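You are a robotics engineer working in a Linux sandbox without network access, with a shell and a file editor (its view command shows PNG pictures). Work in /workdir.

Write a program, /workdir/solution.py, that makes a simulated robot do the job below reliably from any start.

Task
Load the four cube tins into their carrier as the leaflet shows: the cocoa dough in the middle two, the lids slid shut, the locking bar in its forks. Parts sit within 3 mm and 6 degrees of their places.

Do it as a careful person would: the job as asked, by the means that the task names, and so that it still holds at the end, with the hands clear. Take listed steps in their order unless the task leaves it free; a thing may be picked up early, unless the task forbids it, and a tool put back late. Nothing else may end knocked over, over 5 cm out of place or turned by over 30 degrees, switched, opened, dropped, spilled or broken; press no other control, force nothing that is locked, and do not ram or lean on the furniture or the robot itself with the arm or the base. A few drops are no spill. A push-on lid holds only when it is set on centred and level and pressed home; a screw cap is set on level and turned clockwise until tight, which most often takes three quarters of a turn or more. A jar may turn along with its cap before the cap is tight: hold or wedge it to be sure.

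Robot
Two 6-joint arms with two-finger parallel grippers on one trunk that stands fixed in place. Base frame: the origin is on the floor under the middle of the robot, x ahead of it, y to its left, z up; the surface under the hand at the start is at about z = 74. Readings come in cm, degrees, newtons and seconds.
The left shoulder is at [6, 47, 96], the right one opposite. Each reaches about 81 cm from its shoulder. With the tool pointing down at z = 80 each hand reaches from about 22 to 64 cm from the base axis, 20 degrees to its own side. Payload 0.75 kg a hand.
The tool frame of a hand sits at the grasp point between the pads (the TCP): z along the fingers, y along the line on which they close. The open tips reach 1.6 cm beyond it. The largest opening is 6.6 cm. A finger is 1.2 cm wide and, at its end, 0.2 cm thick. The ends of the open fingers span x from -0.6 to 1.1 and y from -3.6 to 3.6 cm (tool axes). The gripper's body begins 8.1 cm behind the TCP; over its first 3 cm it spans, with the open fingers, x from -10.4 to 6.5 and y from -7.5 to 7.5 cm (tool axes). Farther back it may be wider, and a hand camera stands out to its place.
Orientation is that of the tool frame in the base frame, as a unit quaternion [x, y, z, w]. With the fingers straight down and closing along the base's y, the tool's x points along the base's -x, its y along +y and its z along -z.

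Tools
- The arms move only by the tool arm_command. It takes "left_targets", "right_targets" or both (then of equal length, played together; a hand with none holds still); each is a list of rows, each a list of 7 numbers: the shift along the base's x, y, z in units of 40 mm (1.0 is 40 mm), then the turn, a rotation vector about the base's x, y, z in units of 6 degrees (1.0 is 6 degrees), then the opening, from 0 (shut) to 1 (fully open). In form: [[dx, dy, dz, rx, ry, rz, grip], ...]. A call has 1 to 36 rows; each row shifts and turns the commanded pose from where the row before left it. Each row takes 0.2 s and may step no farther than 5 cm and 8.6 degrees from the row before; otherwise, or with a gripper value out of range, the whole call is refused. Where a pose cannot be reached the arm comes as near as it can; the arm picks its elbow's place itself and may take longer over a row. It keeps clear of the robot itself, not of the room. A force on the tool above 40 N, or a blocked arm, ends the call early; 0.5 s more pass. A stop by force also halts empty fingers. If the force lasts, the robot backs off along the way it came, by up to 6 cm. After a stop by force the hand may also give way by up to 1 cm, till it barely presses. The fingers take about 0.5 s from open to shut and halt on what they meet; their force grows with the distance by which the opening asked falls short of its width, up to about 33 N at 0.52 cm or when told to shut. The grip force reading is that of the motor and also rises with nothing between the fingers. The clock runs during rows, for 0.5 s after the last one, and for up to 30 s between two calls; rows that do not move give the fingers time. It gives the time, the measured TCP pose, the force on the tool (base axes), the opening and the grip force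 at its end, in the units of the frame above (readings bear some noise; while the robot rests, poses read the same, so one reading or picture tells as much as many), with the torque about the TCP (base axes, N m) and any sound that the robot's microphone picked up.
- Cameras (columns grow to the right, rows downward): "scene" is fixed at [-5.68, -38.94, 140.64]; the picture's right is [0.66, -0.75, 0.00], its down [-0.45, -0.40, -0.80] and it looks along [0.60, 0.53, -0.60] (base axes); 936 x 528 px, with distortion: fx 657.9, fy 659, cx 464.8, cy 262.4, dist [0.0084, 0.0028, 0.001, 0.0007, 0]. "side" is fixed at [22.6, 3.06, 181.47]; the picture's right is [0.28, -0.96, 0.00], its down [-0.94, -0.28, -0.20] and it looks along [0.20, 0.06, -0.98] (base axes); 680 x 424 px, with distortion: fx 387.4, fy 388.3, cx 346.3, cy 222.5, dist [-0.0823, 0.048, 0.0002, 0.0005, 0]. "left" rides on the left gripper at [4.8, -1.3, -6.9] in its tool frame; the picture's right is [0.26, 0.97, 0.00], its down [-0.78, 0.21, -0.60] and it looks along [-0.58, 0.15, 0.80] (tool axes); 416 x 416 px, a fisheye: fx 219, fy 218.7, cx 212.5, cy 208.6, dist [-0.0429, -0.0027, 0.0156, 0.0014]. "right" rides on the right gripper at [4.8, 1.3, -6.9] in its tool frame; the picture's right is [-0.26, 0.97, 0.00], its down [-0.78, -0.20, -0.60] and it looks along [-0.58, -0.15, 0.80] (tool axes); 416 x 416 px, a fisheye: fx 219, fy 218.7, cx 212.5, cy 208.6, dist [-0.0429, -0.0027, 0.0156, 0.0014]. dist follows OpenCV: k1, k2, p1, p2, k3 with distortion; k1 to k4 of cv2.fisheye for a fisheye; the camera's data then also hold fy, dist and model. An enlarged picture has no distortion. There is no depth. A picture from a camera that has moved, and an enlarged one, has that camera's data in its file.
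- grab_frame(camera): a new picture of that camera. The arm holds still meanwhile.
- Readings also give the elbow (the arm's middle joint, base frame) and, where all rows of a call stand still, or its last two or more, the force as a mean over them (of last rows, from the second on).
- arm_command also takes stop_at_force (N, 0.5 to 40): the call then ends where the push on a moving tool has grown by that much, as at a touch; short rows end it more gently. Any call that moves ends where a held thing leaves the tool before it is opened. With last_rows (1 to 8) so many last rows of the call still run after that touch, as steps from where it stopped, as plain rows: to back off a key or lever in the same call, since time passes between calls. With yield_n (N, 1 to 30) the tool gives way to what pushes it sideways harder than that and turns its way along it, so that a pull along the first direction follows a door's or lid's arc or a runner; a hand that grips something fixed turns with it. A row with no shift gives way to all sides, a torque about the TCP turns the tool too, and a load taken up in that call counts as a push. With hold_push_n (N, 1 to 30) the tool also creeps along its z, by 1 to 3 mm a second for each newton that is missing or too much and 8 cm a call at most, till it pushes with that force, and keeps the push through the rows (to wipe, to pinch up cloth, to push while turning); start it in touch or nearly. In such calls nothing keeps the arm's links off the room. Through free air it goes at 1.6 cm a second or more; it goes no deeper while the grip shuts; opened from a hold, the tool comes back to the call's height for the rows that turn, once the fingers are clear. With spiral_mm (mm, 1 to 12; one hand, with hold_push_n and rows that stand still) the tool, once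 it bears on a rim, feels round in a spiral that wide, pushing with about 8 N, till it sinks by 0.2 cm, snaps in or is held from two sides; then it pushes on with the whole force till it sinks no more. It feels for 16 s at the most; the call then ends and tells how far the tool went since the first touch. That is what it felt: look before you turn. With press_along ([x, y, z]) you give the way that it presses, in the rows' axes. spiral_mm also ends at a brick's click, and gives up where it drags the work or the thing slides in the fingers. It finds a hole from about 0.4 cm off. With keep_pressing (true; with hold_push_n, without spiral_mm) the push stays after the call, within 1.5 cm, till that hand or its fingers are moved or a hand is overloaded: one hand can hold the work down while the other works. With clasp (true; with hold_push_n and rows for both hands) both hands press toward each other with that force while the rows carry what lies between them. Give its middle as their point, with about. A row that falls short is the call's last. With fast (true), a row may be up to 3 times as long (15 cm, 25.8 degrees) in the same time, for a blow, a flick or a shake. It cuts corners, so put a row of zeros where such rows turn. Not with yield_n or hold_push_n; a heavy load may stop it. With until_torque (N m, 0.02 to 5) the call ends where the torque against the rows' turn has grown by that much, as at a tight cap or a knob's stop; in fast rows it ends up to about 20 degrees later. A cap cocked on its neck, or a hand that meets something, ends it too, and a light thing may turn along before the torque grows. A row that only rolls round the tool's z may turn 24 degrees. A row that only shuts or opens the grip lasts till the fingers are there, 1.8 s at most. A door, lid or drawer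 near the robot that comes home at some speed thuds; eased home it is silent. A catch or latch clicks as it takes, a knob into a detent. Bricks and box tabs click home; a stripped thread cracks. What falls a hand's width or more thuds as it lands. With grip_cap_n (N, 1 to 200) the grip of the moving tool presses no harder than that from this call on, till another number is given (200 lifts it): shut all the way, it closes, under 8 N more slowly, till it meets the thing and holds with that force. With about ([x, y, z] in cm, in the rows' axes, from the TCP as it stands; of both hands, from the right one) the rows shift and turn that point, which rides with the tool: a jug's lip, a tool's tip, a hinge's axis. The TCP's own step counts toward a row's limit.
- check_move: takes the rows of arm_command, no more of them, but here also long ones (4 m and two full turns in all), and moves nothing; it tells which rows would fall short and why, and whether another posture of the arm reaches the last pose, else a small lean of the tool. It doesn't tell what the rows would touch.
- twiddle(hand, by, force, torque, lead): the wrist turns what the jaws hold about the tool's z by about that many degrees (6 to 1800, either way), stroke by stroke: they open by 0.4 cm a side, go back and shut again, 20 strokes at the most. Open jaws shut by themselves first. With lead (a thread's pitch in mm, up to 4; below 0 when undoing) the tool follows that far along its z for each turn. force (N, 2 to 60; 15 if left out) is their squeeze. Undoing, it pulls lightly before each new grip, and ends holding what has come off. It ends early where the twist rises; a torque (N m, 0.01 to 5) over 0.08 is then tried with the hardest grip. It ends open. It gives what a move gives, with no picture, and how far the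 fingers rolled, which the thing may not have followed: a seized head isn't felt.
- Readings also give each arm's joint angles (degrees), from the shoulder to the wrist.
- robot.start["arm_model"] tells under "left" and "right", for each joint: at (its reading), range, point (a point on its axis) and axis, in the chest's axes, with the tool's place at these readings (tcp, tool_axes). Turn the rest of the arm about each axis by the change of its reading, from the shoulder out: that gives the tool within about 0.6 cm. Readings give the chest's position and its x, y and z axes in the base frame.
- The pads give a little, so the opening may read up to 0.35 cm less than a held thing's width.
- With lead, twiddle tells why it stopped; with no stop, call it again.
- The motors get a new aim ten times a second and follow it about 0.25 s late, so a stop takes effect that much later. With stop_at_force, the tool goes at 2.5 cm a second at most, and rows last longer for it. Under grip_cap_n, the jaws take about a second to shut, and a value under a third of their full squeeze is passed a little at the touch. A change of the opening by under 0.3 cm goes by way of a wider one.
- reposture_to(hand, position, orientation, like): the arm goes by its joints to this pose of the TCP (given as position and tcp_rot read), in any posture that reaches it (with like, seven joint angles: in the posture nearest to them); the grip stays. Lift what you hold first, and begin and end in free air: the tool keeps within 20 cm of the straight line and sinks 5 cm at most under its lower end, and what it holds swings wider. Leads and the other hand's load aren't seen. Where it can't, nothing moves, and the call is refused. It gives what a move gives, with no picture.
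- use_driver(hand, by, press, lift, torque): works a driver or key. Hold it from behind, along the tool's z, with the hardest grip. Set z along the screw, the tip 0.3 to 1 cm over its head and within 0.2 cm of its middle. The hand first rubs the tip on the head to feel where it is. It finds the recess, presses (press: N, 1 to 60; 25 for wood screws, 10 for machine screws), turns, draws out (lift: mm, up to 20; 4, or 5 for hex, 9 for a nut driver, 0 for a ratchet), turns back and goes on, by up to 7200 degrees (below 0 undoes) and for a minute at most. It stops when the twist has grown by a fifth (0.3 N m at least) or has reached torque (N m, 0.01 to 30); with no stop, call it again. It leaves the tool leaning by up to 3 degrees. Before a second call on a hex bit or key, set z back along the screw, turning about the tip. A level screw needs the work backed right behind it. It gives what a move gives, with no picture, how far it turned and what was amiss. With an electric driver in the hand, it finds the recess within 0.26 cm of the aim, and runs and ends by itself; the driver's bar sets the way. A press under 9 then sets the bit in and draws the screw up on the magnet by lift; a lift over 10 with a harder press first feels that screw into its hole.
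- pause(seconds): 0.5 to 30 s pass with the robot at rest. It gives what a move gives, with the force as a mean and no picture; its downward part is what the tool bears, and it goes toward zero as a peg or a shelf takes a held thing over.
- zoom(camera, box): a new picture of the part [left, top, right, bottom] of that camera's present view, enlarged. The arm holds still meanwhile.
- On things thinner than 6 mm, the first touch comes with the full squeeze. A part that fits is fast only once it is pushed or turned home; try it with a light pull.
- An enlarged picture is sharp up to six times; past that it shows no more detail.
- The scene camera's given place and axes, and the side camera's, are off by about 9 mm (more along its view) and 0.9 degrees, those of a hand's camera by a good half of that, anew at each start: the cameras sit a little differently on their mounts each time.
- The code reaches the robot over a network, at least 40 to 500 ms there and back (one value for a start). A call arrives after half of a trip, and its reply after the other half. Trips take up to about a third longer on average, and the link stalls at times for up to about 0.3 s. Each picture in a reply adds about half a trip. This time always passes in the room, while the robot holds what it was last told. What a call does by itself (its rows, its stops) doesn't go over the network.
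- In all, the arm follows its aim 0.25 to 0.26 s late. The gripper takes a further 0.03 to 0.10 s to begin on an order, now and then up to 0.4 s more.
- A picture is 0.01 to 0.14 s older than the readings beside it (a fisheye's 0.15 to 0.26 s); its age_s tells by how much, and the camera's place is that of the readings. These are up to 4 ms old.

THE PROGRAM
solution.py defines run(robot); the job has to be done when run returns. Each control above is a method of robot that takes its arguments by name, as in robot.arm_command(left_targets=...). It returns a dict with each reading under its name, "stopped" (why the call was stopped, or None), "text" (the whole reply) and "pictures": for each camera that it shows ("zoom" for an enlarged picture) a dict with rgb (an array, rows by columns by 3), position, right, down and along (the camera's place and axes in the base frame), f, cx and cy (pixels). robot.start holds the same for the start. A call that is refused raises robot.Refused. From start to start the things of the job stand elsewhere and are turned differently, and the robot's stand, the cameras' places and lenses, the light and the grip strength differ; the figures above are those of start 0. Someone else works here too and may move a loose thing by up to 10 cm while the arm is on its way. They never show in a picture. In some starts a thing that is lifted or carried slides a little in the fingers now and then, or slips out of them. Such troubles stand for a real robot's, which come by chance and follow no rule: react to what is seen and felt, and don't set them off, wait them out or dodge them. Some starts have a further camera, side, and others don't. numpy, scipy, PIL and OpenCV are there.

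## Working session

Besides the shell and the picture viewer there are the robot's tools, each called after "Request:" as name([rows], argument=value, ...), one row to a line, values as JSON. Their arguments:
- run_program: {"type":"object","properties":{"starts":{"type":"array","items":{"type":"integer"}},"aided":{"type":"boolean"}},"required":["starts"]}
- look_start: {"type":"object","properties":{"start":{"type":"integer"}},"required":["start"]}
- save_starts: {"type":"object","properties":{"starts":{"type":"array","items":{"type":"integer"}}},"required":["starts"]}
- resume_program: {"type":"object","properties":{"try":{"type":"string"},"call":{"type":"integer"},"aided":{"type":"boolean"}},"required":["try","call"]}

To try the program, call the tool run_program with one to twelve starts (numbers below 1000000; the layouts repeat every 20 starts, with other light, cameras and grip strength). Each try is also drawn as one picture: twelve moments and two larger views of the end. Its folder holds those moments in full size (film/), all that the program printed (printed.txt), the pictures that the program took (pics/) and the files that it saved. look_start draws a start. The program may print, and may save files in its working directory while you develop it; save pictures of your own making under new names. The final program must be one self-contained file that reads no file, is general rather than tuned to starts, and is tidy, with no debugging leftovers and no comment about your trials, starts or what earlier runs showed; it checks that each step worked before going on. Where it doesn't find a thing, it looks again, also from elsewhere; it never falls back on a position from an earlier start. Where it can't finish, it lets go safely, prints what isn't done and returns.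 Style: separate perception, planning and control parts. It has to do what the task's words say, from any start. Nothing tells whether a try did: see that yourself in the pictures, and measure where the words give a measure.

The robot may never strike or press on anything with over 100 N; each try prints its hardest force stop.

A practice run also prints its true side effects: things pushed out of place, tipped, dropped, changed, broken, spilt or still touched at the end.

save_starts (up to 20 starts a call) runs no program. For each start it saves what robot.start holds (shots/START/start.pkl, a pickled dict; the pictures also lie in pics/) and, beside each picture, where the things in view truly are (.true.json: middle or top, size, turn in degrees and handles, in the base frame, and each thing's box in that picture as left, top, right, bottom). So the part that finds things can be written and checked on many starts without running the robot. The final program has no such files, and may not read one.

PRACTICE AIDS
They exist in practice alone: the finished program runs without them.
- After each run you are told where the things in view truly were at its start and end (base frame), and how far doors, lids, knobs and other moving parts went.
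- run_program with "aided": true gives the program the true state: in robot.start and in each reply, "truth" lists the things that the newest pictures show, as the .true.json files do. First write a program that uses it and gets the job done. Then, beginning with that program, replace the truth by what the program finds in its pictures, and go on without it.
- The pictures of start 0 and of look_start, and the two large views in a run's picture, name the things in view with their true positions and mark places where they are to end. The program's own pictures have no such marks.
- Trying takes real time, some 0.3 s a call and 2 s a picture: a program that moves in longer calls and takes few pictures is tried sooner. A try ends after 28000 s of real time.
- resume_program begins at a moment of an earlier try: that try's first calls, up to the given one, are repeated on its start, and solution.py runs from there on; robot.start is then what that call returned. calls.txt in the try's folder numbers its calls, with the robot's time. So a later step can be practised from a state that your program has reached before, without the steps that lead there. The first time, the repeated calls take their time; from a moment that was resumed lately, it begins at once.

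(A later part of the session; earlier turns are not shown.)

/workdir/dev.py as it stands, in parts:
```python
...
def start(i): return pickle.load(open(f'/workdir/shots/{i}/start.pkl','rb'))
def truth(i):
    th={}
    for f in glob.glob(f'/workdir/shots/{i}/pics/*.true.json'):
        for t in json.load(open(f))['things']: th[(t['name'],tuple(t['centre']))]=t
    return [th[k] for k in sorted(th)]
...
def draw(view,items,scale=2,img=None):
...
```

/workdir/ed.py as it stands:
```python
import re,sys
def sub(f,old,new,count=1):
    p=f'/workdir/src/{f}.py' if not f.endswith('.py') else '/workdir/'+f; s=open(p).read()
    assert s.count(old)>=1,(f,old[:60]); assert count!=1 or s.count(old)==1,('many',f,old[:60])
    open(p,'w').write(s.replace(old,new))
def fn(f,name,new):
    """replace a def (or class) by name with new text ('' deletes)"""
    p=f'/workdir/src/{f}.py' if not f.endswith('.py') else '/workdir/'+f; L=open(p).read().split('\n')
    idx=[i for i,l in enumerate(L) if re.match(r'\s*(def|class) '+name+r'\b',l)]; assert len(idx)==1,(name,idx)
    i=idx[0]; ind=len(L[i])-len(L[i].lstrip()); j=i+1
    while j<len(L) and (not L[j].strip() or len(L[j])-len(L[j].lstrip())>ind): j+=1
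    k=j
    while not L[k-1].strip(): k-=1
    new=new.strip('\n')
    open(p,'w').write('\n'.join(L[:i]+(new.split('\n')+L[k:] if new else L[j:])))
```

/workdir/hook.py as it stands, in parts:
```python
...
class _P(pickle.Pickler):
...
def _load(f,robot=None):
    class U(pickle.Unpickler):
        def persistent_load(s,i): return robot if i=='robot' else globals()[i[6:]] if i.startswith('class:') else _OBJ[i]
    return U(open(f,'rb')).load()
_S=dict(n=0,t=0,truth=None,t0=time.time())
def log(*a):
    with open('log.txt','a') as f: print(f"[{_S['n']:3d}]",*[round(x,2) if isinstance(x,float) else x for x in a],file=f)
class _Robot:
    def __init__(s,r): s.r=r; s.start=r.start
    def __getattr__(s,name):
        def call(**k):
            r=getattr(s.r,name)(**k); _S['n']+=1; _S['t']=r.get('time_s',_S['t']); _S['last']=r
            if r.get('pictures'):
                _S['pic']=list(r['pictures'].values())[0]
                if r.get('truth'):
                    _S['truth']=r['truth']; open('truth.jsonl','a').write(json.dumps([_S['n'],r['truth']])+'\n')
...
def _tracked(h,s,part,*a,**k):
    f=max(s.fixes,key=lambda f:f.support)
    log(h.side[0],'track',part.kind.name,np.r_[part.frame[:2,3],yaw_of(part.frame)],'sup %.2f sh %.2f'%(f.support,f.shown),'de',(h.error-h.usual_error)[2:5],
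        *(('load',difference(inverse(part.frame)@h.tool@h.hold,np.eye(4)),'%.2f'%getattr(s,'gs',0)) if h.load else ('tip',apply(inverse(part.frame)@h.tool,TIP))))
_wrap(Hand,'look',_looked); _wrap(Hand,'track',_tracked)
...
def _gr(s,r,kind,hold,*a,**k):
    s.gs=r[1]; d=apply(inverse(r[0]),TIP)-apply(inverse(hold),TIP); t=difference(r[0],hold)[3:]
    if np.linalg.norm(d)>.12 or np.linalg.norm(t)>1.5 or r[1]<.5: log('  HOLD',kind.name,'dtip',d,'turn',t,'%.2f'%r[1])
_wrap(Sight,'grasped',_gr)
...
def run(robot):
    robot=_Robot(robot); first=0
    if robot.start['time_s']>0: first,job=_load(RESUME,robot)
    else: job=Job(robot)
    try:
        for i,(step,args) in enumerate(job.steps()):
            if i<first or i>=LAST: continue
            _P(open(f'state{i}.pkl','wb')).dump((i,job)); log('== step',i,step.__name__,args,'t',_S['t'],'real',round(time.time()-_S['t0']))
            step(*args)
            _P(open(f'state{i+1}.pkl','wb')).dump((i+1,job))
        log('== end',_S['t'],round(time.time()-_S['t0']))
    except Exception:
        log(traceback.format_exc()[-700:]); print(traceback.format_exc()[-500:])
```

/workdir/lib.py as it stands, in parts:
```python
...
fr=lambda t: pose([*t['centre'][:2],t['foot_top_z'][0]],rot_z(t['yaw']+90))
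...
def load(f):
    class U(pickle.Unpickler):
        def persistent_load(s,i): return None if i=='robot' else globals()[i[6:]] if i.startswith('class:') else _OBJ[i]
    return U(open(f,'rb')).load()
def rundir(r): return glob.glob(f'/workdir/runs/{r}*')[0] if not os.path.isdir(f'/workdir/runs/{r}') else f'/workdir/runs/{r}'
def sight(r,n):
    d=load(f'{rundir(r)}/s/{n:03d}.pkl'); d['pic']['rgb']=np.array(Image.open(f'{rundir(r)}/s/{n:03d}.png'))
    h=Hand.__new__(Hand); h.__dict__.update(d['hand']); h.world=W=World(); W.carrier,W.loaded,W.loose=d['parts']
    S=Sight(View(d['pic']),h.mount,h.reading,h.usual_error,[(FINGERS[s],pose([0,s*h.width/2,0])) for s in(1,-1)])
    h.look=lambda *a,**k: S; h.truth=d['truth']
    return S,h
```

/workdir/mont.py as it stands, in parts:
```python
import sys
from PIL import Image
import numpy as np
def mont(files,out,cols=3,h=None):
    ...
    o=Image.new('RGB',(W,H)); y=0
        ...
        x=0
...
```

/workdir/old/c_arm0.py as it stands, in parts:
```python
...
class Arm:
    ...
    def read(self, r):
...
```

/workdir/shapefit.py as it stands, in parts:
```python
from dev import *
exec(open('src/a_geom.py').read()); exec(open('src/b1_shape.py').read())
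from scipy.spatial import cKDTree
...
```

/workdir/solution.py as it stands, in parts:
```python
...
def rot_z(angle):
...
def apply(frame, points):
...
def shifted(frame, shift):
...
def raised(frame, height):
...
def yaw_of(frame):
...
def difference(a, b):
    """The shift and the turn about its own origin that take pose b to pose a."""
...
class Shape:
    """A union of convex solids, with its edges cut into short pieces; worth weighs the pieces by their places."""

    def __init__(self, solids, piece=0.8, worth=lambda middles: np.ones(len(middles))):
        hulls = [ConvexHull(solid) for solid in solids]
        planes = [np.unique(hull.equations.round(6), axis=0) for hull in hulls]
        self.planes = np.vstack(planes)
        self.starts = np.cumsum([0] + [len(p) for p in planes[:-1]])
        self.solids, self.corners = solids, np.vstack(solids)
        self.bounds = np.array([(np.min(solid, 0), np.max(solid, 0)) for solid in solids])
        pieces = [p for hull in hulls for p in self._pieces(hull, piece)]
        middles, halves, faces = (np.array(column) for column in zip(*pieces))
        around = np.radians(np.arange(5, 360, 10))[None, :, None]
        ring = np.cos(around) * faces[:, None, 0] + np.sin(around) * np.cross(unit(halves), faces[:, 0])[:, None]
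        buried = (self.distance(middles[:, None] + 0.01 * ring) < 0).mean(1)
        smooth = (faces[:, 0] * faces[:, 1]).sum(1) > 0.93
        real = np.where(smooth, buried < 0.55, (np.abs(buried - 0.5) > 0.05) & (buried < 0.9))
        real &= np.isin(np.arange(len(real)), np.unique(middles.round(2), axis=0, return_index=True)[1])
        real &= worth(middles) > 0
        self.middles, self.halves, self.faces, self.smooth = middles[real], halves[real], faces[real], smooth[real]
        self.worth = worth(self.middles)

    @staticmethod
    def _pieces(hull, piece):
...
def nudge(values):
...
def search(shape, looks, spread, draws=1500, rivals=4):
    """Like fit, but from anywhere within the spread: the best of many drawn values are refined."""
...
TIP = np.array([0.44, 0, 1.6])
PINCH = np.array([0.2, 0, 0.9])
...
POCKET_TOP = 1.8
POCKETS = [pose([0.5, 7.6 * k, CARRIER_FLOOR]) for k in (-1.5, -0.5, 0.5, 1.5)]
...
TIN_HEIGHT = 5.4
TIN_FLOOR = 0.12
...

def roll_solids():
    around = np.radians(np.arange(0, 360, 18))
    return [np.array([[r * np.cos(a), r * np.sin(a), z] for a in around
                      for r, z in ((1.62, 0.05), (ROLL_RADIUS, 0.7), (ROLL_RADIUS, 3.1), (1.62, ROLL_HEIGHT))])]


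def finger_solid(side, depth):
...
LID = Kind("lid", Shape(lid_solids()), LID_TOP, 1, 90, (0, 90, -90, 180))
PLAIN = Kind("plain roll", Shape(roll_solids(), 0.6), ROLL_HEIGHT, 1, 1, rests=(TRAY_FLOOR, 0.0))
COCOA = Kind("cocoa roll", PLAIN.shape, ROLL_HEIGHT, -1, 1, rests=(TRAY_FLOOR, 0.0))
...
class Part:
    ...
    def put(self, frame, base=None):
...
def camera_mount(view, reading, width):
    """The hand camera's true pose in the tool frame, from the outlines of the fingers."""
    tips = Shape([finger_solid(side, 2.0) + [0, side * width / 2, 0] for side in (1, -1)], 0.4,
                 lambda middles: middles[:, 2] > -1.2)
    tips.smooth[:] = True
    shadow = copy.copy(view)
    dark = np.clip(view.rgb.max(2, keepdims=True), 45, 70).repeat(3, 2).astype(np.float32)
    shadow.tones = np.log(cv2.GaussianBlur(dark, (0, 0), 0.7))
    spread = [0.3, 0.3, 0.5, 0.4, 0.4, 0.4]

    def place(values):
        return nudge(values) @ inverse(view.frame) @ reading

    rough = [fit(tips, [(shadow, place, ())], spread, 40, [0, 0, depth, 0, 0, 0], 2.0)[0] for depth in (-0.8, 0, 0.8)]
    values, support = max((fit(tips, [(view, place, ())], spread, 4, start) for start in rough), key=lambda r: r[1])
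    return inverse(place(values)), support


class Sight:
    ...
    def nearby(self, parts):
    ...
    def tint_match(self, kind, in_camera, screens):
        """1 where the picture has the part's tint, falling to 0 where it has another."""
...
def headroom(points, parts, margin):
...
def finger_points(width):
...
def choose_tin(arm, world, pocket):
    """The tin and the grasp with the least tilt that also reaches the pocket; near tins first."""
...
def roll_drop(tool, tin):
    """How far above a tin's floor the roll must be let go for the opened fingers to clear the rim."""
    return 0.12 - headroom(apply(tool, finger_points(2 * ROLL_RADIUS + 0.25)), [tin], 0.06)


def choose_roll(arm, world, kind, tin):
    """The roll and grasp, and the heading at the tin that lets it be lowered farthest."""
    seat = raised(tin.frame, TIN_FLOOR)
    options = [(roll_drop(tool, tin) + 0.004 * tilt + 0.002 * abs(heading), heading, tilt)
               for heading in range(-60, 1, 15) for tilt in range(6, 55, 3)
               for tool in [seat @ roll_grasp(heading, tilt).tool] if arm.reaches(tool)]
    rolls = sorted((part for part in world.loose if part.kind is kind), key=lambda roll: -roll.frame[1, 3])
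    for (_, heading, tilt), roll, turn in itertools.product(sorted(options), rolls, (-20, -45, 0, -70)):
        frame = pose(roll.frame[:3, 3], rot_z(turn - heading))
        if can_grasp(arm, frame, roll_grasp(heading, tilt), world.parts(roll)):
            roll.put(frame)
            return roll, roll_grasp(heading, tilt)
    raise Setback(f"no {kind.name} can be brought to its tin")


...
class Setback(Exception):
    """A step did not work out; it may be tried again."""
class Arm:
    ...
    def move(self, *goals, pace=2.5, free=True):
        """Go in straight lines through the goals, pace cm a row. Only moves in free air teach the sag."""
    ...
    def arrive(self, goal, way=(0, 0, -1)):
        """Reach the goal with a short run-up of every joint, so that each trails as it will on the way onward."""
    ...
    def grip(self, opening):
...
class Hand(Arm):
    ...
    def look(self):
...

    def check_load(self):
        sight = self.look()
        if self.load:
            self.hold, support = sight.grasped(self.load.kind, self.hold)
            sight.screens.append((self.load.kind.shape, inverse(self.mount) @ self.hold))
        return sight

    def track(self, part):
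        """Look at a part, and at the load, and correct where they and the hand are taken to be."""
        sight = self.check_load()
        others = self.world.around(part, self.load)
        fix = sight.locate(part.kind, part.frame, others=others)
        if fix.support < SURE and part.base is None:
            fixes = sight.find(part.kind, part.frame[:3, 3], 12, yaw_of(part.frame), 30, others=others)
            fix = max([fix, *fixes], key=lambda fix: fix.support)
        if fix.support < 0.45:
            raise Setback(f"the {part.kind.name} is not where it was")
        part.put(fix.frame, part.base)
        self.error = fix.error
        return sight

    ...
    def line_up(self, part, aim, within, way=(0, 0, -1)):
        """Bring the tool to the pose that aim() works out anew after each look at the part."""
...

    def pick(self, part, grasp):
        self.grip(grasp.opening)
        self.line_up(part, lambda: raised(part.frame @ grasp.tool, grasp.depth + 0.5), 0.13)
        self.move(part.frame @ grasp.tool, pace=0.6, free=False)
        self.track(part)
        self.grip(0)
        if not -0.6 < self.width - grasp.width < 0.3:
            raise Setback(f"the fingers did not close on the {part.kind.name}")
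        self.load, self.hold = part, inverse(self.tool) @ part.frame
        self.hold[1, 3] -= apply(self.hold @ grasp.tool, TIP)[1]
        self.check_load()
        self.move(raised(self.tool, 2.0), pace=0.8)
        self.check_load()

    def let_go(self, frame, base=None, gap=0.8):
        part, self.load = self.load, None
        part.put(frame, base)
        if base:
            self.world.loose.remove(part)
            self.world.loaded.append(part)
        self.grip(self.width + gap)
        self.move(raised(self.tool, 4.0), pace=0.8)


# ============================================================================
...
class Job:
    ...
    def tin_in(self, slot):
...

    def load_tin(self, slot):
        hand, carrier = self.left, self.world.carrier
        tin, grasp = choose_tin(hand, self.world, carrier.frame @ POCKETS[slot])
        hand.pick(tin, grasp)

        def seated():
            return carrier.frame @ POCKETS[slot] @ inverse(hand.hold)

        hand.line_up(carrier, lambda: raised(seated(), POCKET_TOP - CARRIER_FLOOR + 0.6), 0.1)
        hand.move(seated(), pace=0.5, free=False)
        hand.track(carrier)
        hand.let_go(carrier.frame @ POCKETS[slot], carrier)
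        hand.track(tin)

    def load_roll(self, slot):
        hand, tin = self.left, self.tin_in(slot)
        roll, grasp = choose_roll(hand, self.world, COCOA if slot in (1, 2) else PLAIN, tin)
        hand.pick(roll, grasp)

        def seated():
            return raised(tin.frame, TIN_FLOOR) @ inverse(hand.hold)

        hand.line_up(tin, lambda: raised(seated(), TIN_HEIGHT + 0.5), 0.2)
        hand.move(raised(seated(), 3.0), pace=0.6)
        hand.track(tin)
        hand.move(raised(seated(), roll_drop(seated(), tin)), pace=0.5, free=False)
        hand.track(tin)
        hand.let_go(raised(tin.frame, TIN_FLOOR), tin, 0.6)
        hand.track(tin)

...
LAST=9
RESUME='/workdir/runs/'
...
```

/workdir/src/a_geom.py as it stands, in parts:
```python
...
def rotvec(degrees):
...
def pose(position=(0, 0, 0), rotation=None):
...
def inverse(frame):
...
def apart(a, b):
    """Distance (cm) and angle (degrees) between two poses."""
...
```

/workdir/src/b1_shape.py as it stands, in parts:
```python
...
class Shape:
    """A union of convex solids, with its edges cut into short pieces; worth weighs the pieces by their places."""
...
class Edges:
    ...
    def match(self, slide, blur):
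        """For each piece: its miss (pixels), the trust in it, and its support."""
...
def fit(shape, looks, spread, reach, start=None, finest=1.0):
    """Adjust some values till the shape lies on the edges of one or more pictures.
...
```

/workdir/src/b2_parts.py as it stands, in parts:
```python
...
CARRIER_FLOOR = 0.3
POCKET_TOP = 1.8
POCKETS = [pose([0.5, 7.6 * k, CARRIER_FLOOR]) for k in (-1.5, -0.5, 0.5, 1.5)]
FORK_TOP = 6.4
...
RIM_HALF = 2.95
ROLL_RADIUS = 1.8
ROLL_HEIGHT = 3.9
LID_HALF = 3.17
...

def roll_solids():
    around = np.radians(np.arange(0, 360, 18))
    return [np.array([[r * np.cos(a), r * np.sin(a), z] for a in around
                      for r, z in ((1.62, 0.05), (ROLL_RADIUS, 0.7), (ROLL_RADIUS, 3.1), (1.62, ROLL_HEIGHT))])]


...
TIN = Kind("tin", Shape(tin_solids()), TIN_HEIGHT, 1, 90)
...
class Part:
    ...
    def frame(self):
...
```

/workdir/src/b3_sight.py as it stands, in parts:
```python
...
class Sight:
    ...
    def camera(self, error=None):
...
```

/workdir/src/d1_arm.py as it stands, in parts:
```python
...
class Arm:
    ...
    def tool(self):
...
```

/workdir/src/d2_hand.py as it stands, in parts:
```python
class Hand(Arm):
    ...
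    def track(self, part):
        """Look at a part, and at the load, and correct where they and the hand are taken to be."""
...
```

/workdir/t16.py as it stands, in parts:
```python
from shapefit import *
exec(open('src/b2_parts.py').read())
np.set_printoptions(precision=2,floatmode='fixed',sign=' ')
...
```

View /workdir/pics/a.png

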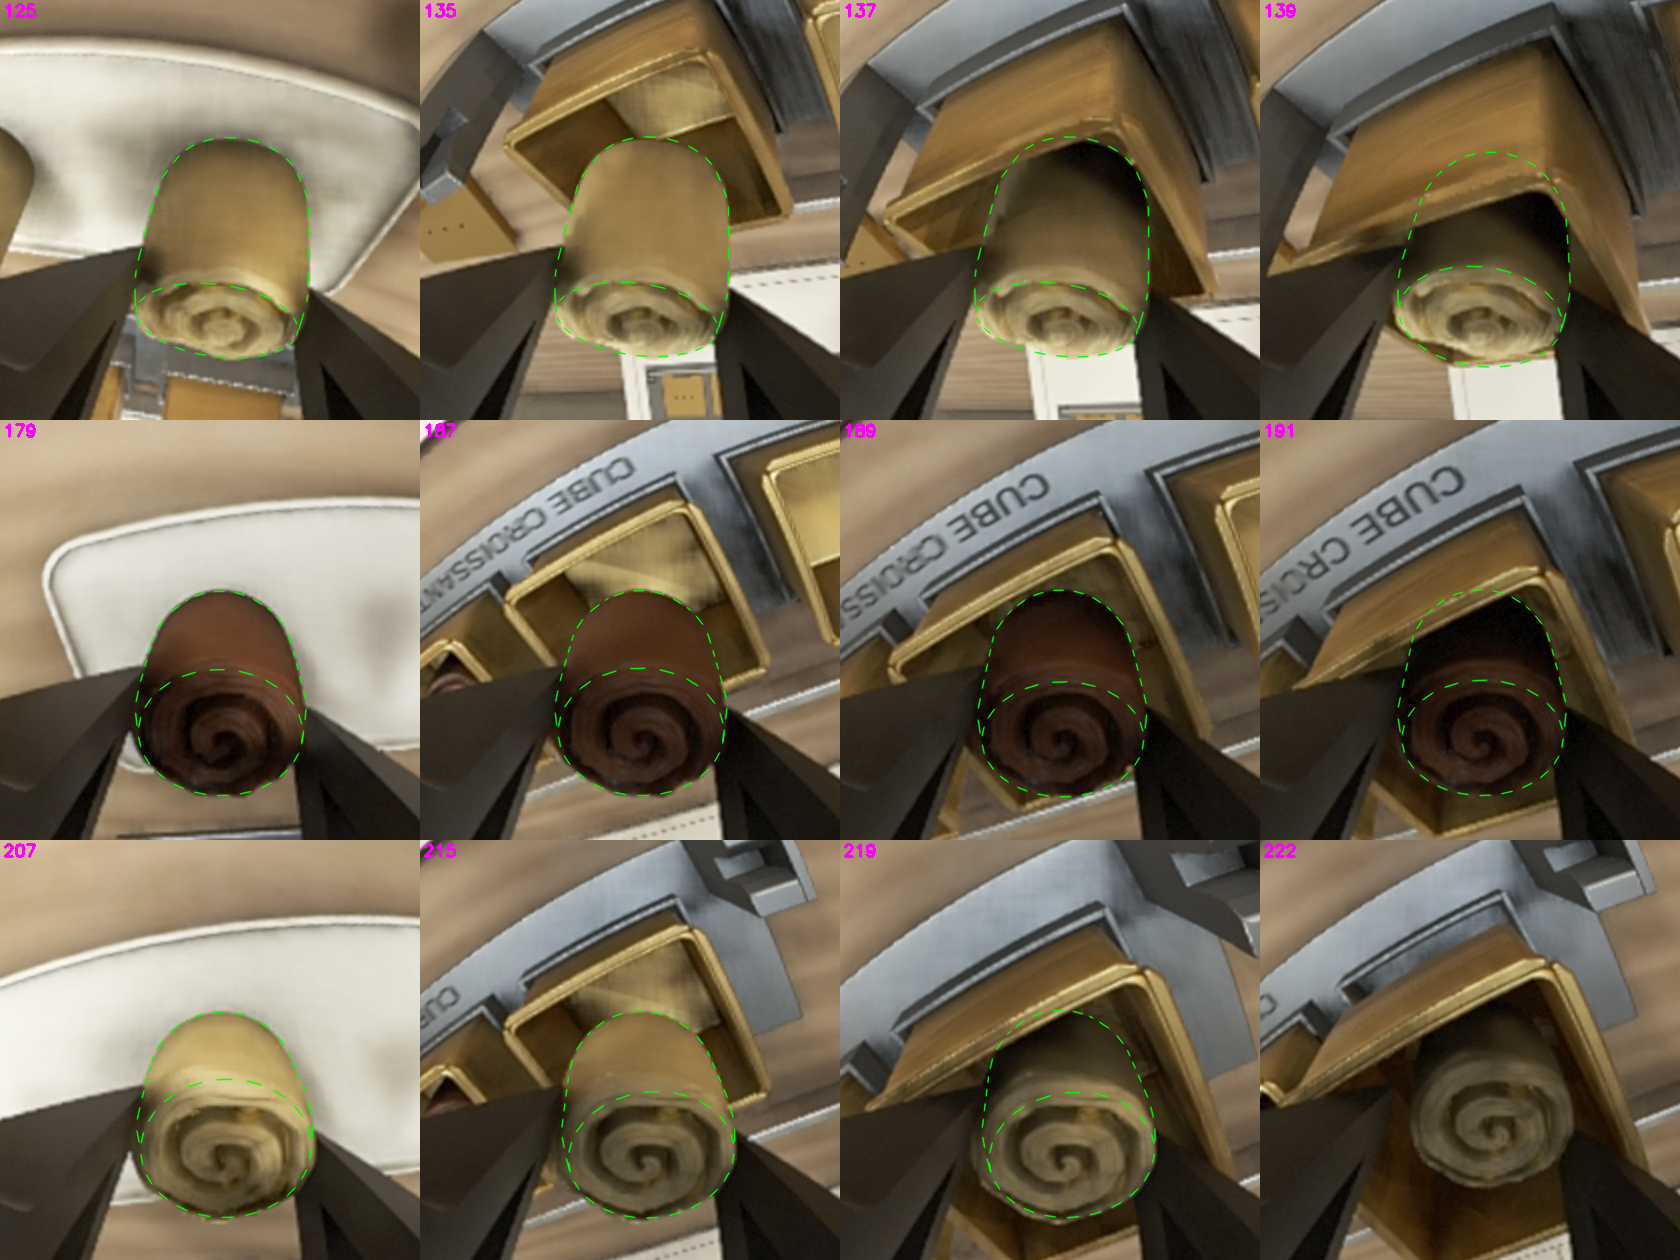

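```bash
cd /workdir && python3 -c "
from dev import *
for i in range(20):
    s=start(i); p=s['pictures']['scene']; d=np.array([60,17,77])-p['position']; print(i,np.round(p['position']),p['rgb'].shape[:2],round(p['f']),'az',round(np.degrees(np.arctan2(d[1],d[0]))),'el',round(np.degrees(np.arcsin(d[2]/np.linalg.norm(d)))),round(np.linalg.norm(d)),'side' in s['pictures'])
"; ls runs/*/pics/*zoom*.png | head -20
```

```text
0 [ -6. -39. 141.] (528, 936) 658 az 40 el -36 107 True
1 [ 21.  79. 151.] (528, 936) 594 az -58 el -45 104 True
2 [ 25. -54. 145.] (528, 936) 626 az 64 el -41 105 True
3 [ 34.  92. 137.] (528, 936) 553 az -71 el -37 100 True
4 [ 27.  88. 143.] (528, 936) 553 az -65 el -40 103 True
5 [ 25.  75. 156.] (528, 936) 520 az -59 el -49 104 True
6 [ 18.  86. 151.] (528, 936) 702 az -59 el -42 110 True
7 [  4. 109. 161.] (528, 936) 702 az -59 el -38 137 True
8 [ 28.  87. 148.] (528, 936) 538 az -66 el -43 105 True
9 [ 20.  90. 147.] (528, 936) 608 az -61 el -40 109 True
10 [ 27.  88. 139.] (528, 936) 668 az -65 el -38 99 True
11 [ 30.  93. 137.] (528, 936) 634 az -68 el -36 102 True
12 [-11. -35. 140.] (528, 936) 702 az 36 el -36 109 True
13 [ 21.  91. 137.] (528, 936) 661 az -62 el -36 104 True
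14 [  0.  96. 180.] (528, 936) 702 az -53 el -46 143 True
15 [ 62. -46. 153.] (528, 936) 618 az 92 el -50 99 True
16 [  6.  90. 141.] (528, 936) 678 az -54 el -35 111 True
17 [ -5. -29. 158.] (528, 936) 676 az 35 el -45 113 True
18 [ -5.  76. 135.] (528, 936) 632 az -42 el -33 105 True
19 [ 13.  88. 137.] (528, 936) 670 az -56 el -35 104 True
runs/002_start0/pics/001_zoom.png
runs/002_start0/pics/002_zoom.png
runs/002_start0/pics/003_zoom.png
runs/002_start0/pics/004_zoom.png
runs/002_start0/pics/005_zoom.png
runs/002_start0/pics/006_zoom.png
runs/002_start0/pics/007_zoom.png
runs/002_start0/pics/008_zoom.png
runs/002_start0/pics/009_zoom.png
runs/002_start0/pics/010_zoom.png
runs/002_start0/pics/011_zoom.png
runs/002_start0/pics/012_zoom.png
runs/002_start0/pics/013_zoom.png
runs/002_start0/pics/014_zoom.png
runs/003_start0/pics/004_zoom.png
runs/003_start0/pics/005_zoom.png
runs/003_start0/pics/007_zoom.png
runs/005_start0/pics/005_zoom.png
runs/005_start0/pics/011_zoom.png
runs/005_start0/pics/018_zoom.png
```

```bash
cd /workdir && cat > t22.py <<'E'
from lib import *
import re
r='013'
T={json.loads(l)[0]:json.loads(l)[1] for l in open(rundir(r)+'/truth.jsonl')}
for l in open(rundir(r)+'/log.txt'):
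    m=re.match(r'\[\s*(\d+)\] l track tin \[(.*?)\].*load \[(.*?)\]',l)
    if m:
        n=int(m[1]); p=np.array(m[2].split(),float); ld=np.array(m[3].split(),float)
        near=lambda name:min((t for t in T[n] if name in t['name']),key=lambda t:np.hypot(*(t['centre'][:2]-p[:2])))
        a,b=near('cube tin'),near('roll')
        mid=ld[:3]+rotvec(ld[3:])@[0,0,2]
        print(n,'meas',mid,'true',(inverse(fr(a))@np.r_[b['centre'],1])[:3],b['tilt'],a['centre'],a['tilt'])
E
python3 t22.py
```

```text
129 meas [-0.04  0.04  9.91] true [ 0.19 -0.11  9.70] 0 [62.1, 6.1, 77.1] 0
131 meas [-0.27  0.24  7.88] true [-0.09  0.11  7.80] 1 [62.1, 6.1, 77.1] 0
133 meas [ 0.16 -0.14  8.65] true [ 0.39 -0.23  8.50] 1 [62.1, 6.1, 77.1] 0
135 meas [-0.02  0.06  7.82] true [ 0.20 -0.01  7.70] 0 [62.1, 6.1, 77.1] 0
137 meas [ 0.08  0.14  5.23] true [ 0.30 -0.02  5.10] 0 [62.1, 6.1, 77.1] 0
139 meas [ 0.17 -0.11  4.08] true [ 0.29 -0.22  3.90] 0 [62.1, 6.1, 77.1] 0
157 meas [-0.09 -0.04 10.32] true [ 0.09 -0.11 10.10] 1 [61.5, 13.7, 77.1] 0
159 meas [-0.28 -0.12  8.42] true [-0.11 -0.19  8.20] 1 [61.5, 13.7, 77.1] 0
161 meas [ 0.02  0.13  7.90] true [ 0.20 -0.01  7.70] 1 [61.5, 13.7, 77.1] 0
163 meas [-0.11  0.05  5.03] true [ 0.10 -0.01  4.80] 1 [61.5, 13.7, 77.1] 0
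165 meas [ 0.11  0.01  3.83] true [ 0.29 -0.12  3.70] 1 [61.5, 13.7, 77.1] 0
183 meas [-0.02  0.09 10.66] true [  0.00   0.00  10.50] 1 [61.0, 21.3, 77.1] 0
185 meas [-0.30 -0.17  8.54] true [-0.21 -0.19  8.40] 1 [61.0, 21.3, 77.1] 0
187 meas [ 0.07 -0.09  8.04] true [ 0.19 -0.11  7.90] 2 [61.0, 21.3, 77.1] 0
189 meas [-0.05  0.12  4.97] true [ 0.01  0.10  5.00] 2 [61.0, 21.3, 77.1] 0
191 meas [-0.05  0.14  3.74] true [ 0.11  0.09  3.70] 5 [60.9, 21.3, 77.1] 0
211 meas [  0.27   0.09  10.93] true [ 0.28 -0.32 10.20] 1 [60.5, 28.9, 77.1] 0
213 meas [-0.22 -0.33  7.92] true [-0.23 -0.48  7.90] 4 [60.5, 28.9, 77.1] 0
215 meas [-0.07 -0.16  7.95] true [-0.12 -0.29  7.90] 4 [60.5, 28.9, 77.1] 0
217 meas [-0.13  0.21  5.44] true [-0.09  0.11  5.20] 5 [60.5, 28.9, 77.1] 0
219 meas [ 0.17  0.05  3.47] true [ 0.19 -0.11  3.60] 6 [60.5, 28.9, 77.1] 0
```

```bash
cd /workdir && python3 - <<'E'
from ed import *
sub('b2_parts','''ROLL_RADIUS = 1.8
ROLL_HEIGHT = 3.9''','''ROLL_RADIUS = 1.85
ROLL_HEIGHT = 4.0
ROLL_SEAT = pose([0, 0, 0.3])''')
sub('b2_parts','POCKETS = [pose([0.5, 7.6 * k, CARRIER_FLOOR])','POCKETS = [pose([0.5, 7.6 * k, 0.37])')
fn('b2_parts','roll_solids','''
def roll_solids(profile=((1.64, 0.05), (ROLL_RADIUS, 0.7), (ROLL_RADIUS, 3.2), (1.64, ROLL_HEIGHT))):
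    around = np.radians(np.arange(0, 360, 18))
    return [np.array([[r * np.cos(a), r * np.sin(a), z] for a in around for r, z in profile])]
''')
E
cat > t23.py <<'E'
from lib import *
r='013'
data=[]
for n in (129,131,133,135,157,159,161,183,185,187,213,215):
    S,h=sight(r,n); tin=min((p for p in h.world.loaded if p.kind is TIN),key=lambda p:apart(p.frame,h.tool)[0])
    h.track(tin); S.screens=S.screens[:2]; p=tin.frame[:2,3]
    near=lambda name:min((t for t in h.truth if name in t['name']),key=lambda t:np.hypot(*(t['centre'][:2]-p[:2])))
    a,b=near('cube tin'),near('roll'); rel=(inverse(fr(a))@np.r_[b['centre'],1])[:3]
    R=(h.tool@h.hold)[:3,:3] if b['tilt']>3 and 0 else np.eye(3)
    data.append((n,S,inverse(S.camera(h.error))@tin.frame@pose(rel)@pose([0,0,-2])))
def ev(prof,show=0):
    sh=Shape(roll_solids(prof),.6); sh.smooth[:]=True; out=[]; ims=[]
    for n,S,T in data:
        v,s=fit(sh,[(S.view,lambda v:T@pose(v),S.screens)],[.5,.5,.5],5); out.append([*v,s])
        ims.append(draw(S.view,[(sh,T@pose(v))],3)[270:690,480:840])
    out=np.array(out); print(prof,out.mean(0),out.std(0))
    if show: print(out[::3]); mont(ims[2::3],'pics/a.png',4)
for R in(1.8,1.83,1.86):
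  for top in (((1.64,3.9),),((1.64,4.0),),((R-.1,3.7),(1.5,3.98)),((R-.06,3.7),(1.6,3.98))):
    ev(((1.64,.05),(R,.7),(R,3.1),*top))
for bot in(((1.55,0),(1.76,.3)),((1.7,0),),((1.6,0),(1.8,.3))): ev((*bot,(1.83,.8),(1.83,3.1),(1.73,3.7),(1.5,3.98)),bot[0][0]==1.6)
E
python3 t23.py
```

```text
((1.64, 0.05), (1.8, 0.7), (1.8, 3.1), (1.64, 3.9)) [-0.11  0.08  0.11  0.65] [ 0.09  0.05  0.06  0.03]
((1.64, 0.05), (1.8, 0.7), (1.8, 3.1), (1.64, 4.0)) [-0.06  0.06 -0.02  0.62] [ 0.08  0.05  0.06  0.03]
((1.64, 0.05), (1.8, 0.7), (1.8, 3.1), (1.7, 3.7), (1.5, 3.98)) [-0.11  0.08  0.15  0.66] [ 0.07  0.05  0.08  0.04]
((1.64, 0.05), (1.8, 0.7), (1.8, 3.1), (1.74, 3.7), (1.6, 3.98)) [-0.08  0.06  0.04  0.66] [ 0.07  0.05  0.06  0.03]
((1.64, 0.05), (1.83, 0.7), (1.83, 3.1), (1.64, 3.9)) [-0.08  0.06  0.08  0.66] [ 0.09  0.05  0.06  0.04]
((1.64, 0.05), (1.83, 0.7), (1.83, 3.1), (1.64, 4.0)) [-0.03  0.03 -0.05  0.65] [ 0.08  0.05  0.07  0.03]
((1.64, 0.05), (1.83, 0.7), (1.83, 3.1), (1.73, 3.7), (1.5, 3.98)) [-0.08  0.06  0.11  0.68] [ 0.07  0.05  0.08  0.05]
((1.64, 0.05), (1.83, 0.7), (1.83, 3.1), (1.77, 3.7), (1.6, 3.98)) [-0.05  0.04  0.01  0.68] [ 0.08  0.05  0.07  0.04]
((1.64, 0.05), (1.86, 0.7), (1.86, 3.1), (1.64, 3.9)) [-0.05  0.03  0.05  0.64] [ 0.09  0.05  0.06  0.04]
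((1.64, 0.05), (1.86, 0.7), (1.86, 3.1), (1.64, 4.0)) [-0.01  0.01 -0.08  0.65] [ 0.08  0.05  0.07  0.04]
((1.64, 0.05), (1.86, 0.7), (1.86, 3.1), (1.76, 3.7), (1.5, 3.98)) [-0.04  0.03  0.05  0.65] [ 0.08  0.06  0.08  0.05]
((1.64, 0.05), (1.86, 0.7), (1.86, 3.1), (1.8, 3.7), (1.6, 3.98)) [-0.01  0.01 -0.03  0.67] [ 0.08  0.05  0.07  0.04]
((1.55, 0), (1.76, 0.3), (1.83, 0.8), (1.83, 3.1), (1.73, 3.7), (1.5, 3.98)) [-0.07  0.05  0.10  0.68] [ 0.08  0.06  0.07  0.04]
((1.7, 0), (1.83, 0.8), (1.83, 3.1), (1.73, 3.7), (1.5, 3.98)) [-0.01  0.02  0.07  0.67] [ 0.06  0.05  0.08  0.03]
((1.6, 0), (1.8, 0.3), (1.83, 0.8), (1.83, 3.1), (1.73, 3.7), (1.5, 3.98)) [-0.02  0.03  0.07  0.67] [ 0.08  0.06  0.08  0.04]
[[-0.10  0.07  0.09  0.64]
 [-0.08  0.00  0.02  0.69]
 [-0.09  0.10  0.17  0.68]
 [-0.01 -0.08  0.05  0.63]]
```

View /workdir/pics/a.png

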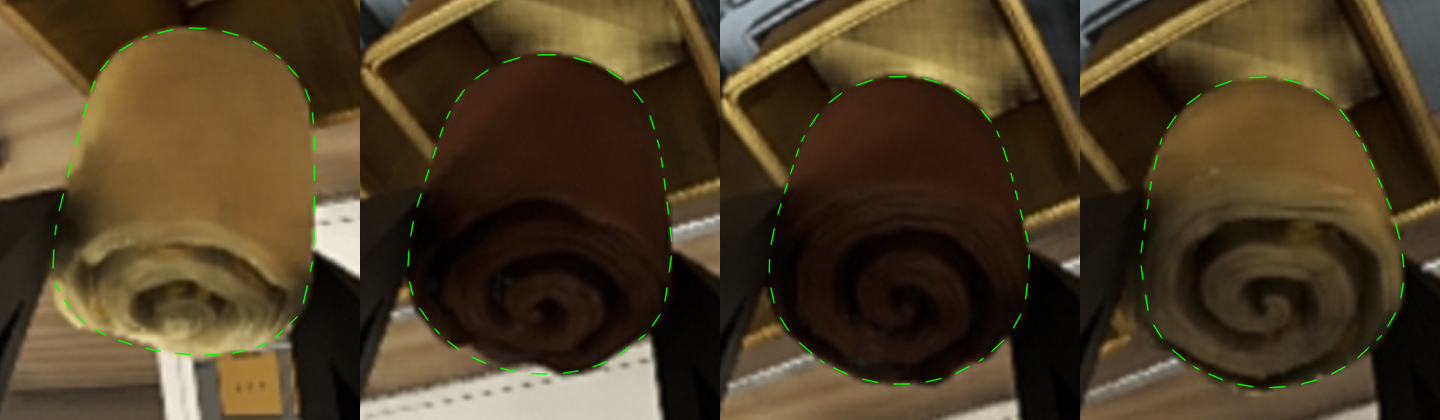

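```bash
cd /workdir && python3 - <<'E'
from ed import *
fn('b2_parts','roll_solids','''
def roll_solids():
    around = np.radians(np.arange(0, 360, 18))
    profile = (1.68, 0), (1.83, 0.7), (1.83, 3.1), (1.77, 3.7), (1.57, ROLL_HEIGHT)
    return [np.array([[r * np.cos(a), r * np.sin(a), z] for a in around for r, z in profile])]
''')
sub('b2_parts','Shape(roll_solids(), 0.6)','Shape(roll_solids(), 0.6, rounded=True)')
sub('b1_shape','''    """A union of convex solids, with its edges cut into short pieces; worth weighs the pieces by their places."""

    def __init__(self, solids, piece=0.8, worth=lambda middles: np.ones(len(middles))):''','''    """A union of convex solids, with its edges cut into short pieces.

    worth weighs the pieces by their places. Of a rounded shape only the outline is looked for.
    """

    def __init__(self, solids, piece=0.8, worth=lambda middles: np.ones(len(middles)), rounded=False):''')
sub('b1_shape','''        self.worth = worth(self.middles)
''','''        self.worth = worth(self.middles)
        self.smooth |= rounded
''')
sub('b3_sight','''middles[:, 2] > -1.2)
    tips.smooth[:] = True
''','''middles[:, 2] > -1.2, rounded=True)
''')
fn('b3_sight','grasped','''
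    def grasped(self, kind, hold, others=()):
        """Where a part lies in the tool frame, the support for that, and whether it has slid from the given hold."""
        def place(values):
            return inverse(self.mount) @ pose(PINCH) @ nudge(values) @ pose(-PINCH) @ hold

        looks = [(self.view, place, self.screens[:2] + self.nearby(others))]
        still = fit(kind.shape, looks, [0.15, 0.1, 0.15, 0.7, 1.0, 0.7], 6)
        slid = max((fit(kind.shape, looks, [0.5, 0.15, 0.5, 2, 25, 2], 14, [0, 0, 0.2, 0, swing, 0])
                    for swing in range(-30, 31, 10)), key=lambda result: result[1])
        values, support = slid if slid[1] > still[1] + 0.09 else still
        return self.mount @ place(values), support * self.tint_match(kind, place(values), looks[0][2]), values is slid[0]
''')
fn('d2_hand','check_load','''
    def check_load(self, fresh=False):
        sight = self.look()
        if self.load:
            self.load.put(self.tool @ self.hold)
            sight.error = self.error
            self.hold, support, slid = sight.grasped(self.load.kind, self.first_hold, self.world.around(self.load))
            if slid or fresh:
                self.first_hold = self.hold
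            sight.error = self.usual_error
            sight.screens.append((self.load.kind.shape, inverse(self.mount) @ self.hold))
        return sight
''')
sub('d2_hand','''        self.check_load()
        self.move(raised(self.tool, 2.0), pace=0.8)
        self.check_load()
''','''        self.first_hold = self.hold
        self.move(raised(self.tool, 2.0), pace=0.8)
        self.check_load(fresh=True)
''')
sub('d2_hand','''    def pick(self''','''    def lower(self, part, aim, height, within, depth):
        """Come down on aim() from a height. If that ends off, go up and come down again, allowing for the miss."""
        self.line_up(part, lambda: raised(aim(), height), within)
        allowance = np.zeros(3)
        for attempt in range(5):
            self.move(shifted(aim(), allowance), pace=0.5, free=False)
            self.track(part)
            miss = (self.tool - aim())[:3] @ self.hold[:, 3]
            if np.linalg.norm(miss[:2]) < within * (1.1 + 0.25 * attempt) and miss[2] < depth:
                return
            allowance -= np.clip(miss, -0.3, 0.3) * (0.8 if attempt == 0 else 0.5)
            self.move(raised(self.tool, height - miss[2]), pace=0.8)
            self.arrive(shifted(raised(aim(), height), allowance * [1, 1, 0]))
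        raise Setback(f"the {self.load.kind.name} does not go down into its place")

    def pick(self''')
fn('e_job','load_tin','''
    def load_tin(self, slot):
        hand, carrier = self.left, self.world.carrier
        tin, grasp = choose_tin(hand, self.world, carrier.frame @ POCKETS[slot])
        hand.pick(tin, grasp)
        hand.lower(carrier, lambda: carrier.frame @ POCKETS[slot] @ inverse(hand.hold), POCKET_TOP + 0.3, 0.15, 0.4)
        hand.let_go(carrier.frame @ POCKETS[slot], carrier)
        hand.track(tin)
''')
fn('e_job','load_roll','''
    def load_roll(self, slot):
        hand, tin = self.left, self.tin_in(slot)
        roll, grasp = choose_roll(hand, self.world, COCOA if slot in (1, 2) else PLAIN, tin)
        hand.pick(roll, grasp)

        def lowest():
            seated = tin.frame @ ROLL_SEAT @ inverse(hand.hold)
            return raised(seated, roll_drop(seated, tin))

        hand.lower(tin, lowest, TIN_HEIGHT - 0.7, 0.1, 0.35)
        hand.let_go(tin.frame @ ROLL_SEAT, tin, 0.55)
        hand.track(tin)
''')
sub('c_plan','seat = raised(tin.frame, TIN_FLOOR)','seat = tin.frame @ ROLL_SEAT')
sub('c_plan','return 0.12 - headroom(apply(tool, finger_points(2 * ROLL_RADIUS + 0.25)), [tin], 0.06)','return 0.15 - headroom(apply(tool, finger_points(2 * ROLL_RADIUS + 0.3)), [tin], 0.1)')
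sub('d2_hand','''        self.grip(self.width + gap)
''','''        self.grip(self.width + gap)
        if self.width < self.opening - 0.1 and gap < 0.6:
            self.grip(self.opening - 0.35)
''')
# harness
sub('hook.py',"""def log(*a):
    with open('log.txt','a') as f: print(f"[{_S['n']:3d}]",*[round(x,2) if isinstance(x,float) else x for x in a],file=f)""","""def log(*a):
    with open('log.txt','a') as f: print(f"[{_S['n']:3d}]",*[round(x,2) if isinstance(x,float) else x for x in a],file=f)
def _true(part,frame=None):
    frame=part.frame if frame is None else frame; key={'plain roll':'plain','cocoa roll':'cocoa','tin':'cube tin'}.get(part.kind.name,part.kind.name)
    c=[t for t in _S['truth'] or [] if key in t['name']]
    return min(c,key=lambda t:np.hypot(*(t['centre'][:2]-frame[:2,3]))) if c else None
def _rel(h,part):
    a,b=_true(part),_true(h.load,h.tool@h.hold)
    if not(a and b): return ()
    return 'true',apply(inverse(pose([*a['centre'][:2],a['foot_top_z'][0]],rot_z(yaw_of(part.frame)))),np.array(b['centre'])-[0,0,b['size'][2]/2]),b['tilt']""")
sub('hook.py',"""    log(h.side[0],'track',part.kind.name,np.r_[part.frame[:2,3],yaw_of(part.frame)],'sup %.2f sh %.2f'%(f.support,f.shown),'de',(h.error-h.usual_error)[2:5],
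        *(('load',difference(inverse(part.frame)@h.tool@h.hold,np.eye(4)),'%.2f'%getattr(s,'gs',0)) if h.load else ('tip',apply(inverse(part.frame)@h.tool,TIP))))""","""    _P(open(f's/{s.n:03d}.fit','wb')).dump(([(h.load.kind,inverse(h.mount)@h.hold)] if h.load else [])+[(part.kind,inverse(h.tool@h.mount)@part.frame)])
    log(h.side[0],'track',part.kind.name,'{%.1f %.1f %.1f'%(*part.frame[:2,3],yaw_of(part.frame)),'sh %.2f de'%f.shown,(h.error-h.usual_error)[2:5],'} %.2f'%f.support,
        *(('load',difference(inverse(part.frame)@h.tool@h.hold,np.eye(4)),'%.2f'%getattr(s,'gs',0),*_rel(h,part)) if h.load else ('tip',apply(inverse(part.frame)@h.tool,TIP))))""")
sub('hook.py',"if np.linalg.norm(d)>.12 or np.linalg.norm(t)>1.5 or r[1]<.5","if r[2] or r[1]<.45")
sub('hook.py',"first,job=_load(RESUME,robot)","first,job=_load(RESUME,robot); first=FIRST or first")
E
cat > build.sh <<'E'
#!/bin/bash
# build.sh LAST RESUME FIRST
cd /workdir; cat src/*.py > solution.py
if [ "$1" != final ]; then printf "\nLAST=${1:-99}\nRESUME='/workdir/runs/$2'\nFIRST=${3:-0}\n" >> solution.py; cat hook.py >> solution.py; fi
python3 -c "exec(open('solution.py').read())"
E
cat > lg <<'E'
#!/usr/bin/env python3
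"""lg [run] [from to] : brief log, or full for a range of calls"""
import sys,glob,re
a=sys.argv[1:]; d=sorted(glob.glob(f'/workdir/runs/{a[0] if a else ""}*'))[-1]
L=[re.sub(r' +',' ',l.rstrip()).replace('[ ','[').replace(' track','') for l in open(d+'/log.txt')]
L=[re.sub(r'(?<![\d])0\.','.',l) for l in L]
print(d[14:])
if len(a)>1:
    n=0
    for l in L:
        m=re.match(r'\[(\d+)\]',l); n=int(m[1]) if m else n
        if int(a[1])<=n<=int(a[2]): print(l if len(a)>3 else re.sub(r'\{.*\} ','',l))
else:
    k=0; key=lambda l:(l.split('] ',1)[-1].split('{')[0],'load' in l) if '{' in l else None
    for l,m in zip(L,L[1:]+['']):
        k+=1
        if key(l) and key(l)==key(m): continue
        if not re.search(r'grip [1-9]|\^\^|^ File|^ r=f|^ step\(',l): print(re.sub(r'\{.*\}',f'x{k}',l)[:200])
        k=0
E
./build.sh 11 013_start0/state8.pkl 9
```

```text
(no output)
```

Request:
resume_program(try="013_start0", call=194, aided=true)

```text
start 0: the program ran to its end; ended at 383 s after 73 calls; force stops 0; side effects: cube lid1 is still touched; picture: runs/014_start0/film.png
truly, at the start (base frame, cm): tin carrier middle [60.6, 17.5, 77.2], turned -86.0 degrees; cube tin middle [43.7, 40.1, 76.7], turned -114.0 degrees; frozen plain dough roll middle [47.2, 25.8, 76.4], turned -85.0 degrees; sliding lid middle [42.2, -5.7, 75.4], turned -110.0 degrees; cube tin middle [47.5, 48.8, 76.7], turned -84.0 degrees; frozen cocoa dough roll middle [48.5, 11.8, 76.4], turned -15.0 degrees; sliding lid middle [40.8, -15.8, 75.4], turned -113.0 degrees; cube tin middle [54.4, 40.8, 76.7], turned -92.0 degrees; frozen cocoa dough roll middle [49.1, 4.9, 76.4], turned 55.0 degrees; sliding lid middle [64.9, -8.4, 75.4], turned -103.0 degrees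; cube tin middle [57.3, 54.0, 76.7], turned -98.0 degrees; frozen plain dough roll middle [47.9, 18.8, 76.4], turned 125.0 degrees; sliding lid middle [53.2, -9.7, 75.4], turned -67.0 degrees; locking bar middle [68.6, 20.3, 74.8], turned -88.0 degrees; valve cage middle [46.5, -28.5, 75.5], turned -90.0 degrees; valve ball middle [48.5, -36.1, 75.5], turned -90.0 degrees
truly, at the end (base frame, cm): tin carrier middle [61.3, 17.3, 77.2], turned -85.0 degrees; cube tin middle [62.9, 6.0, 77.1], turned -85.0 degrees; frozen plain dough roll middle [63.3, 5.7, 76.7], turned -126.0 degrees; sliding lid middle [62.8, 5.9, 80.5], turned -86.0 degrees; cube tin middle [61.4, 21.2, 77.1], turned -85.0 degrees; frozen cocoa dough roll middle [62.3, 13.6, 76.7], turned -35.0 degrees; sliding lid middle [55.3, 13.2, 83.7], turned -87.0 degrees; cube tin middle [62.1, 13.6, 77.1], turned -85.0 degrees; frozen cocoa dough roll middle [61.7, 21.3, 76.7], turned 37.0 degrees; sliding lid middle [64.9, -8.4, 75.4], turned -103.0 degrees; cube tin middle [60.7, 28.7, 77.1], turned -84.0 degrees; frozen plain dough roll middle [47.9, 18.8, 76.4], turned 125.0 degrees; sliding lid middle [53.2, -9.7, 75.4], turned -67.0 degrees; locking bar middle [68.6, 20.3, 74.8], turned -88.0 degrees; dough tray middle [48.2, 15.3, 74.4], turned -85.0 degrees; valve cage middle [46.5, -28.5, 75.5], turned -90.0 degrees
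File "solution.py", line 1271, in close_tin
    hand.line_up(tin, lambda: slid(6.1, 0.8), 0.1, (1, 0, -1))
    ~~~~~~~~~~~~^^^^^^^^^^^^^^^^^^^^^^^^^^^^^^^^^^^^^^^^^^^^^^
  File "solution.py", line 1156, in line_up
    self.track(part)
    ~~~~~~~~~~^^^^^^
  File "solution.py", line 1368, in g
    r=f(self,*a,**k); after(self,r,*a,**k); return r
  File "solution.py", line 1132, in track
    raise Setback(f"the {part.kind.name} is not where it was")
<run_path>.Setback: the tin is not where it was
```

```bash
cd /workdir && ./lg "" 0 999
```

```text
014_start0
[0] == step 9 close_tin (0,) t 0 real 157
[1] l grip 5.0 -> 5.02
[3] l lid .75 tip [-2.80 .24 6.49]
[5] l lid .74 tip [-2.45 .32 4.17]
[7] l lid .77 tip [-2.43 -.02 3.57]
[9] l lid .76 tip [-2.37 -.04 1.50]
[10] l grip .0 -> 2.68
[14] l tin .50 load [-5.86 -.09 8.63 .14 -.22 -.62] .76 true [-6.23 -.32 8.25] 0
[16] l tin .74 load [-6.42 .04 5.83 -.23 .20 .29] .76 true [-6.51 -.01 5.75] 0
[18] l tin .71 load [-6.40 -.02 5.53 .20 .11 .27] .77 true [-6.31 -.06 5.45] 0
[20] l tin .67 load [-6.31 -.01 5.55 -.10 -.08 -.05] .72 true [-5.92 -.17 5.35] 0
[22] l tin .63 load [-6.26 -.15 5.62 .23 .13 .66] .76 true [-5.71 -.12 5.45] 0
[24] l tin .63 load [-6.42 -.46 5.74 -.25 -.11 1.82] .76 true [-5.60 -.09 5.45] 0
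[26] l tin .63 load [-6.34 -.06 5.62 -.05 -.05 1.07] .75 true [-5.30 .30 5.25] 0
[28] l tin .60 load [-6.23 -.13 5.58 .05 -.08 .38] .72 true [-5.10 .17 5.25] 0
[37] l grip 4.68 -> 4.72
[39] == step 10 close_tin (1,) t 329.3 real 203
[41] r grip 3.2 -> 3.22
[43] r lid .67 tip [-3.41 -.68 5.24]
[45] r lid .64 tip [-2.82 .63 4.21]
[47] r lid .64 tip [-3.05 .22 3.48]
[49] r lid .64 tip [-3.10 .12 1.15]
[50] r grip .0 -> .16
[56] r grip 2.16 -> 2.16
[58] r lid .64 tip [-3.55 .35 5.09]
[60] l grip 5.0 -> 4.98
[62] l lid .72 tip [-3.49 .30 4.25]
[64] l lid .77 tip [-2.49 -.16 4.44]
[66] l lid .75 tip [-2.77 .10 3.32]
[68] l lid .69 tip [-2.49 .19 1.46]
[69] l grip .0 -> 2.68
[73] Traceback (most recent call last):
 File "solution.py", line 1395, in run
 step(*args)
 ~~~~^^^^^^^
 File "solution.py", line 1271, in close_tin
 hand.line_up(tin, lambda: slid(6.1, .8), .1, (1, 0, -1))
 ~~~~~~~~~~~~^^^^^^^^^^^^^^^^^^^^^^^^^^^^^^^^^^^^^^^^^^^^^^
 File "solution.py", line 1156, in line_up
 self.track(part)
 ~~~~~~~~~~^^^^^^
 File "solution.py", line 1368, in g
 r=f(self,*a,**k); after(self,r,*a,**k); return r
 File "solution.py", line 1132, in
 raise Setback(f"the is not where it was")
<run_path>.Setback: the tin is not where it was
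```

```bash
cd /workdir && SC=1.25 C=4 CROP="(30,40,400,340)" python3 v.py 014 14 16 18 28 30 32 36 39 49 52 58 73
```

```text
Traceback (most recent call last):
  File "/workdir/v.py", line 9, in <module>
    hold,sup=S.grasped(h.load.kind,h.hold); items.append((h.load.kind.shape,inverse(h.mount)@hold))
    ^^^^^^^^
ValueError: too many values to unpack (expected 2)
```

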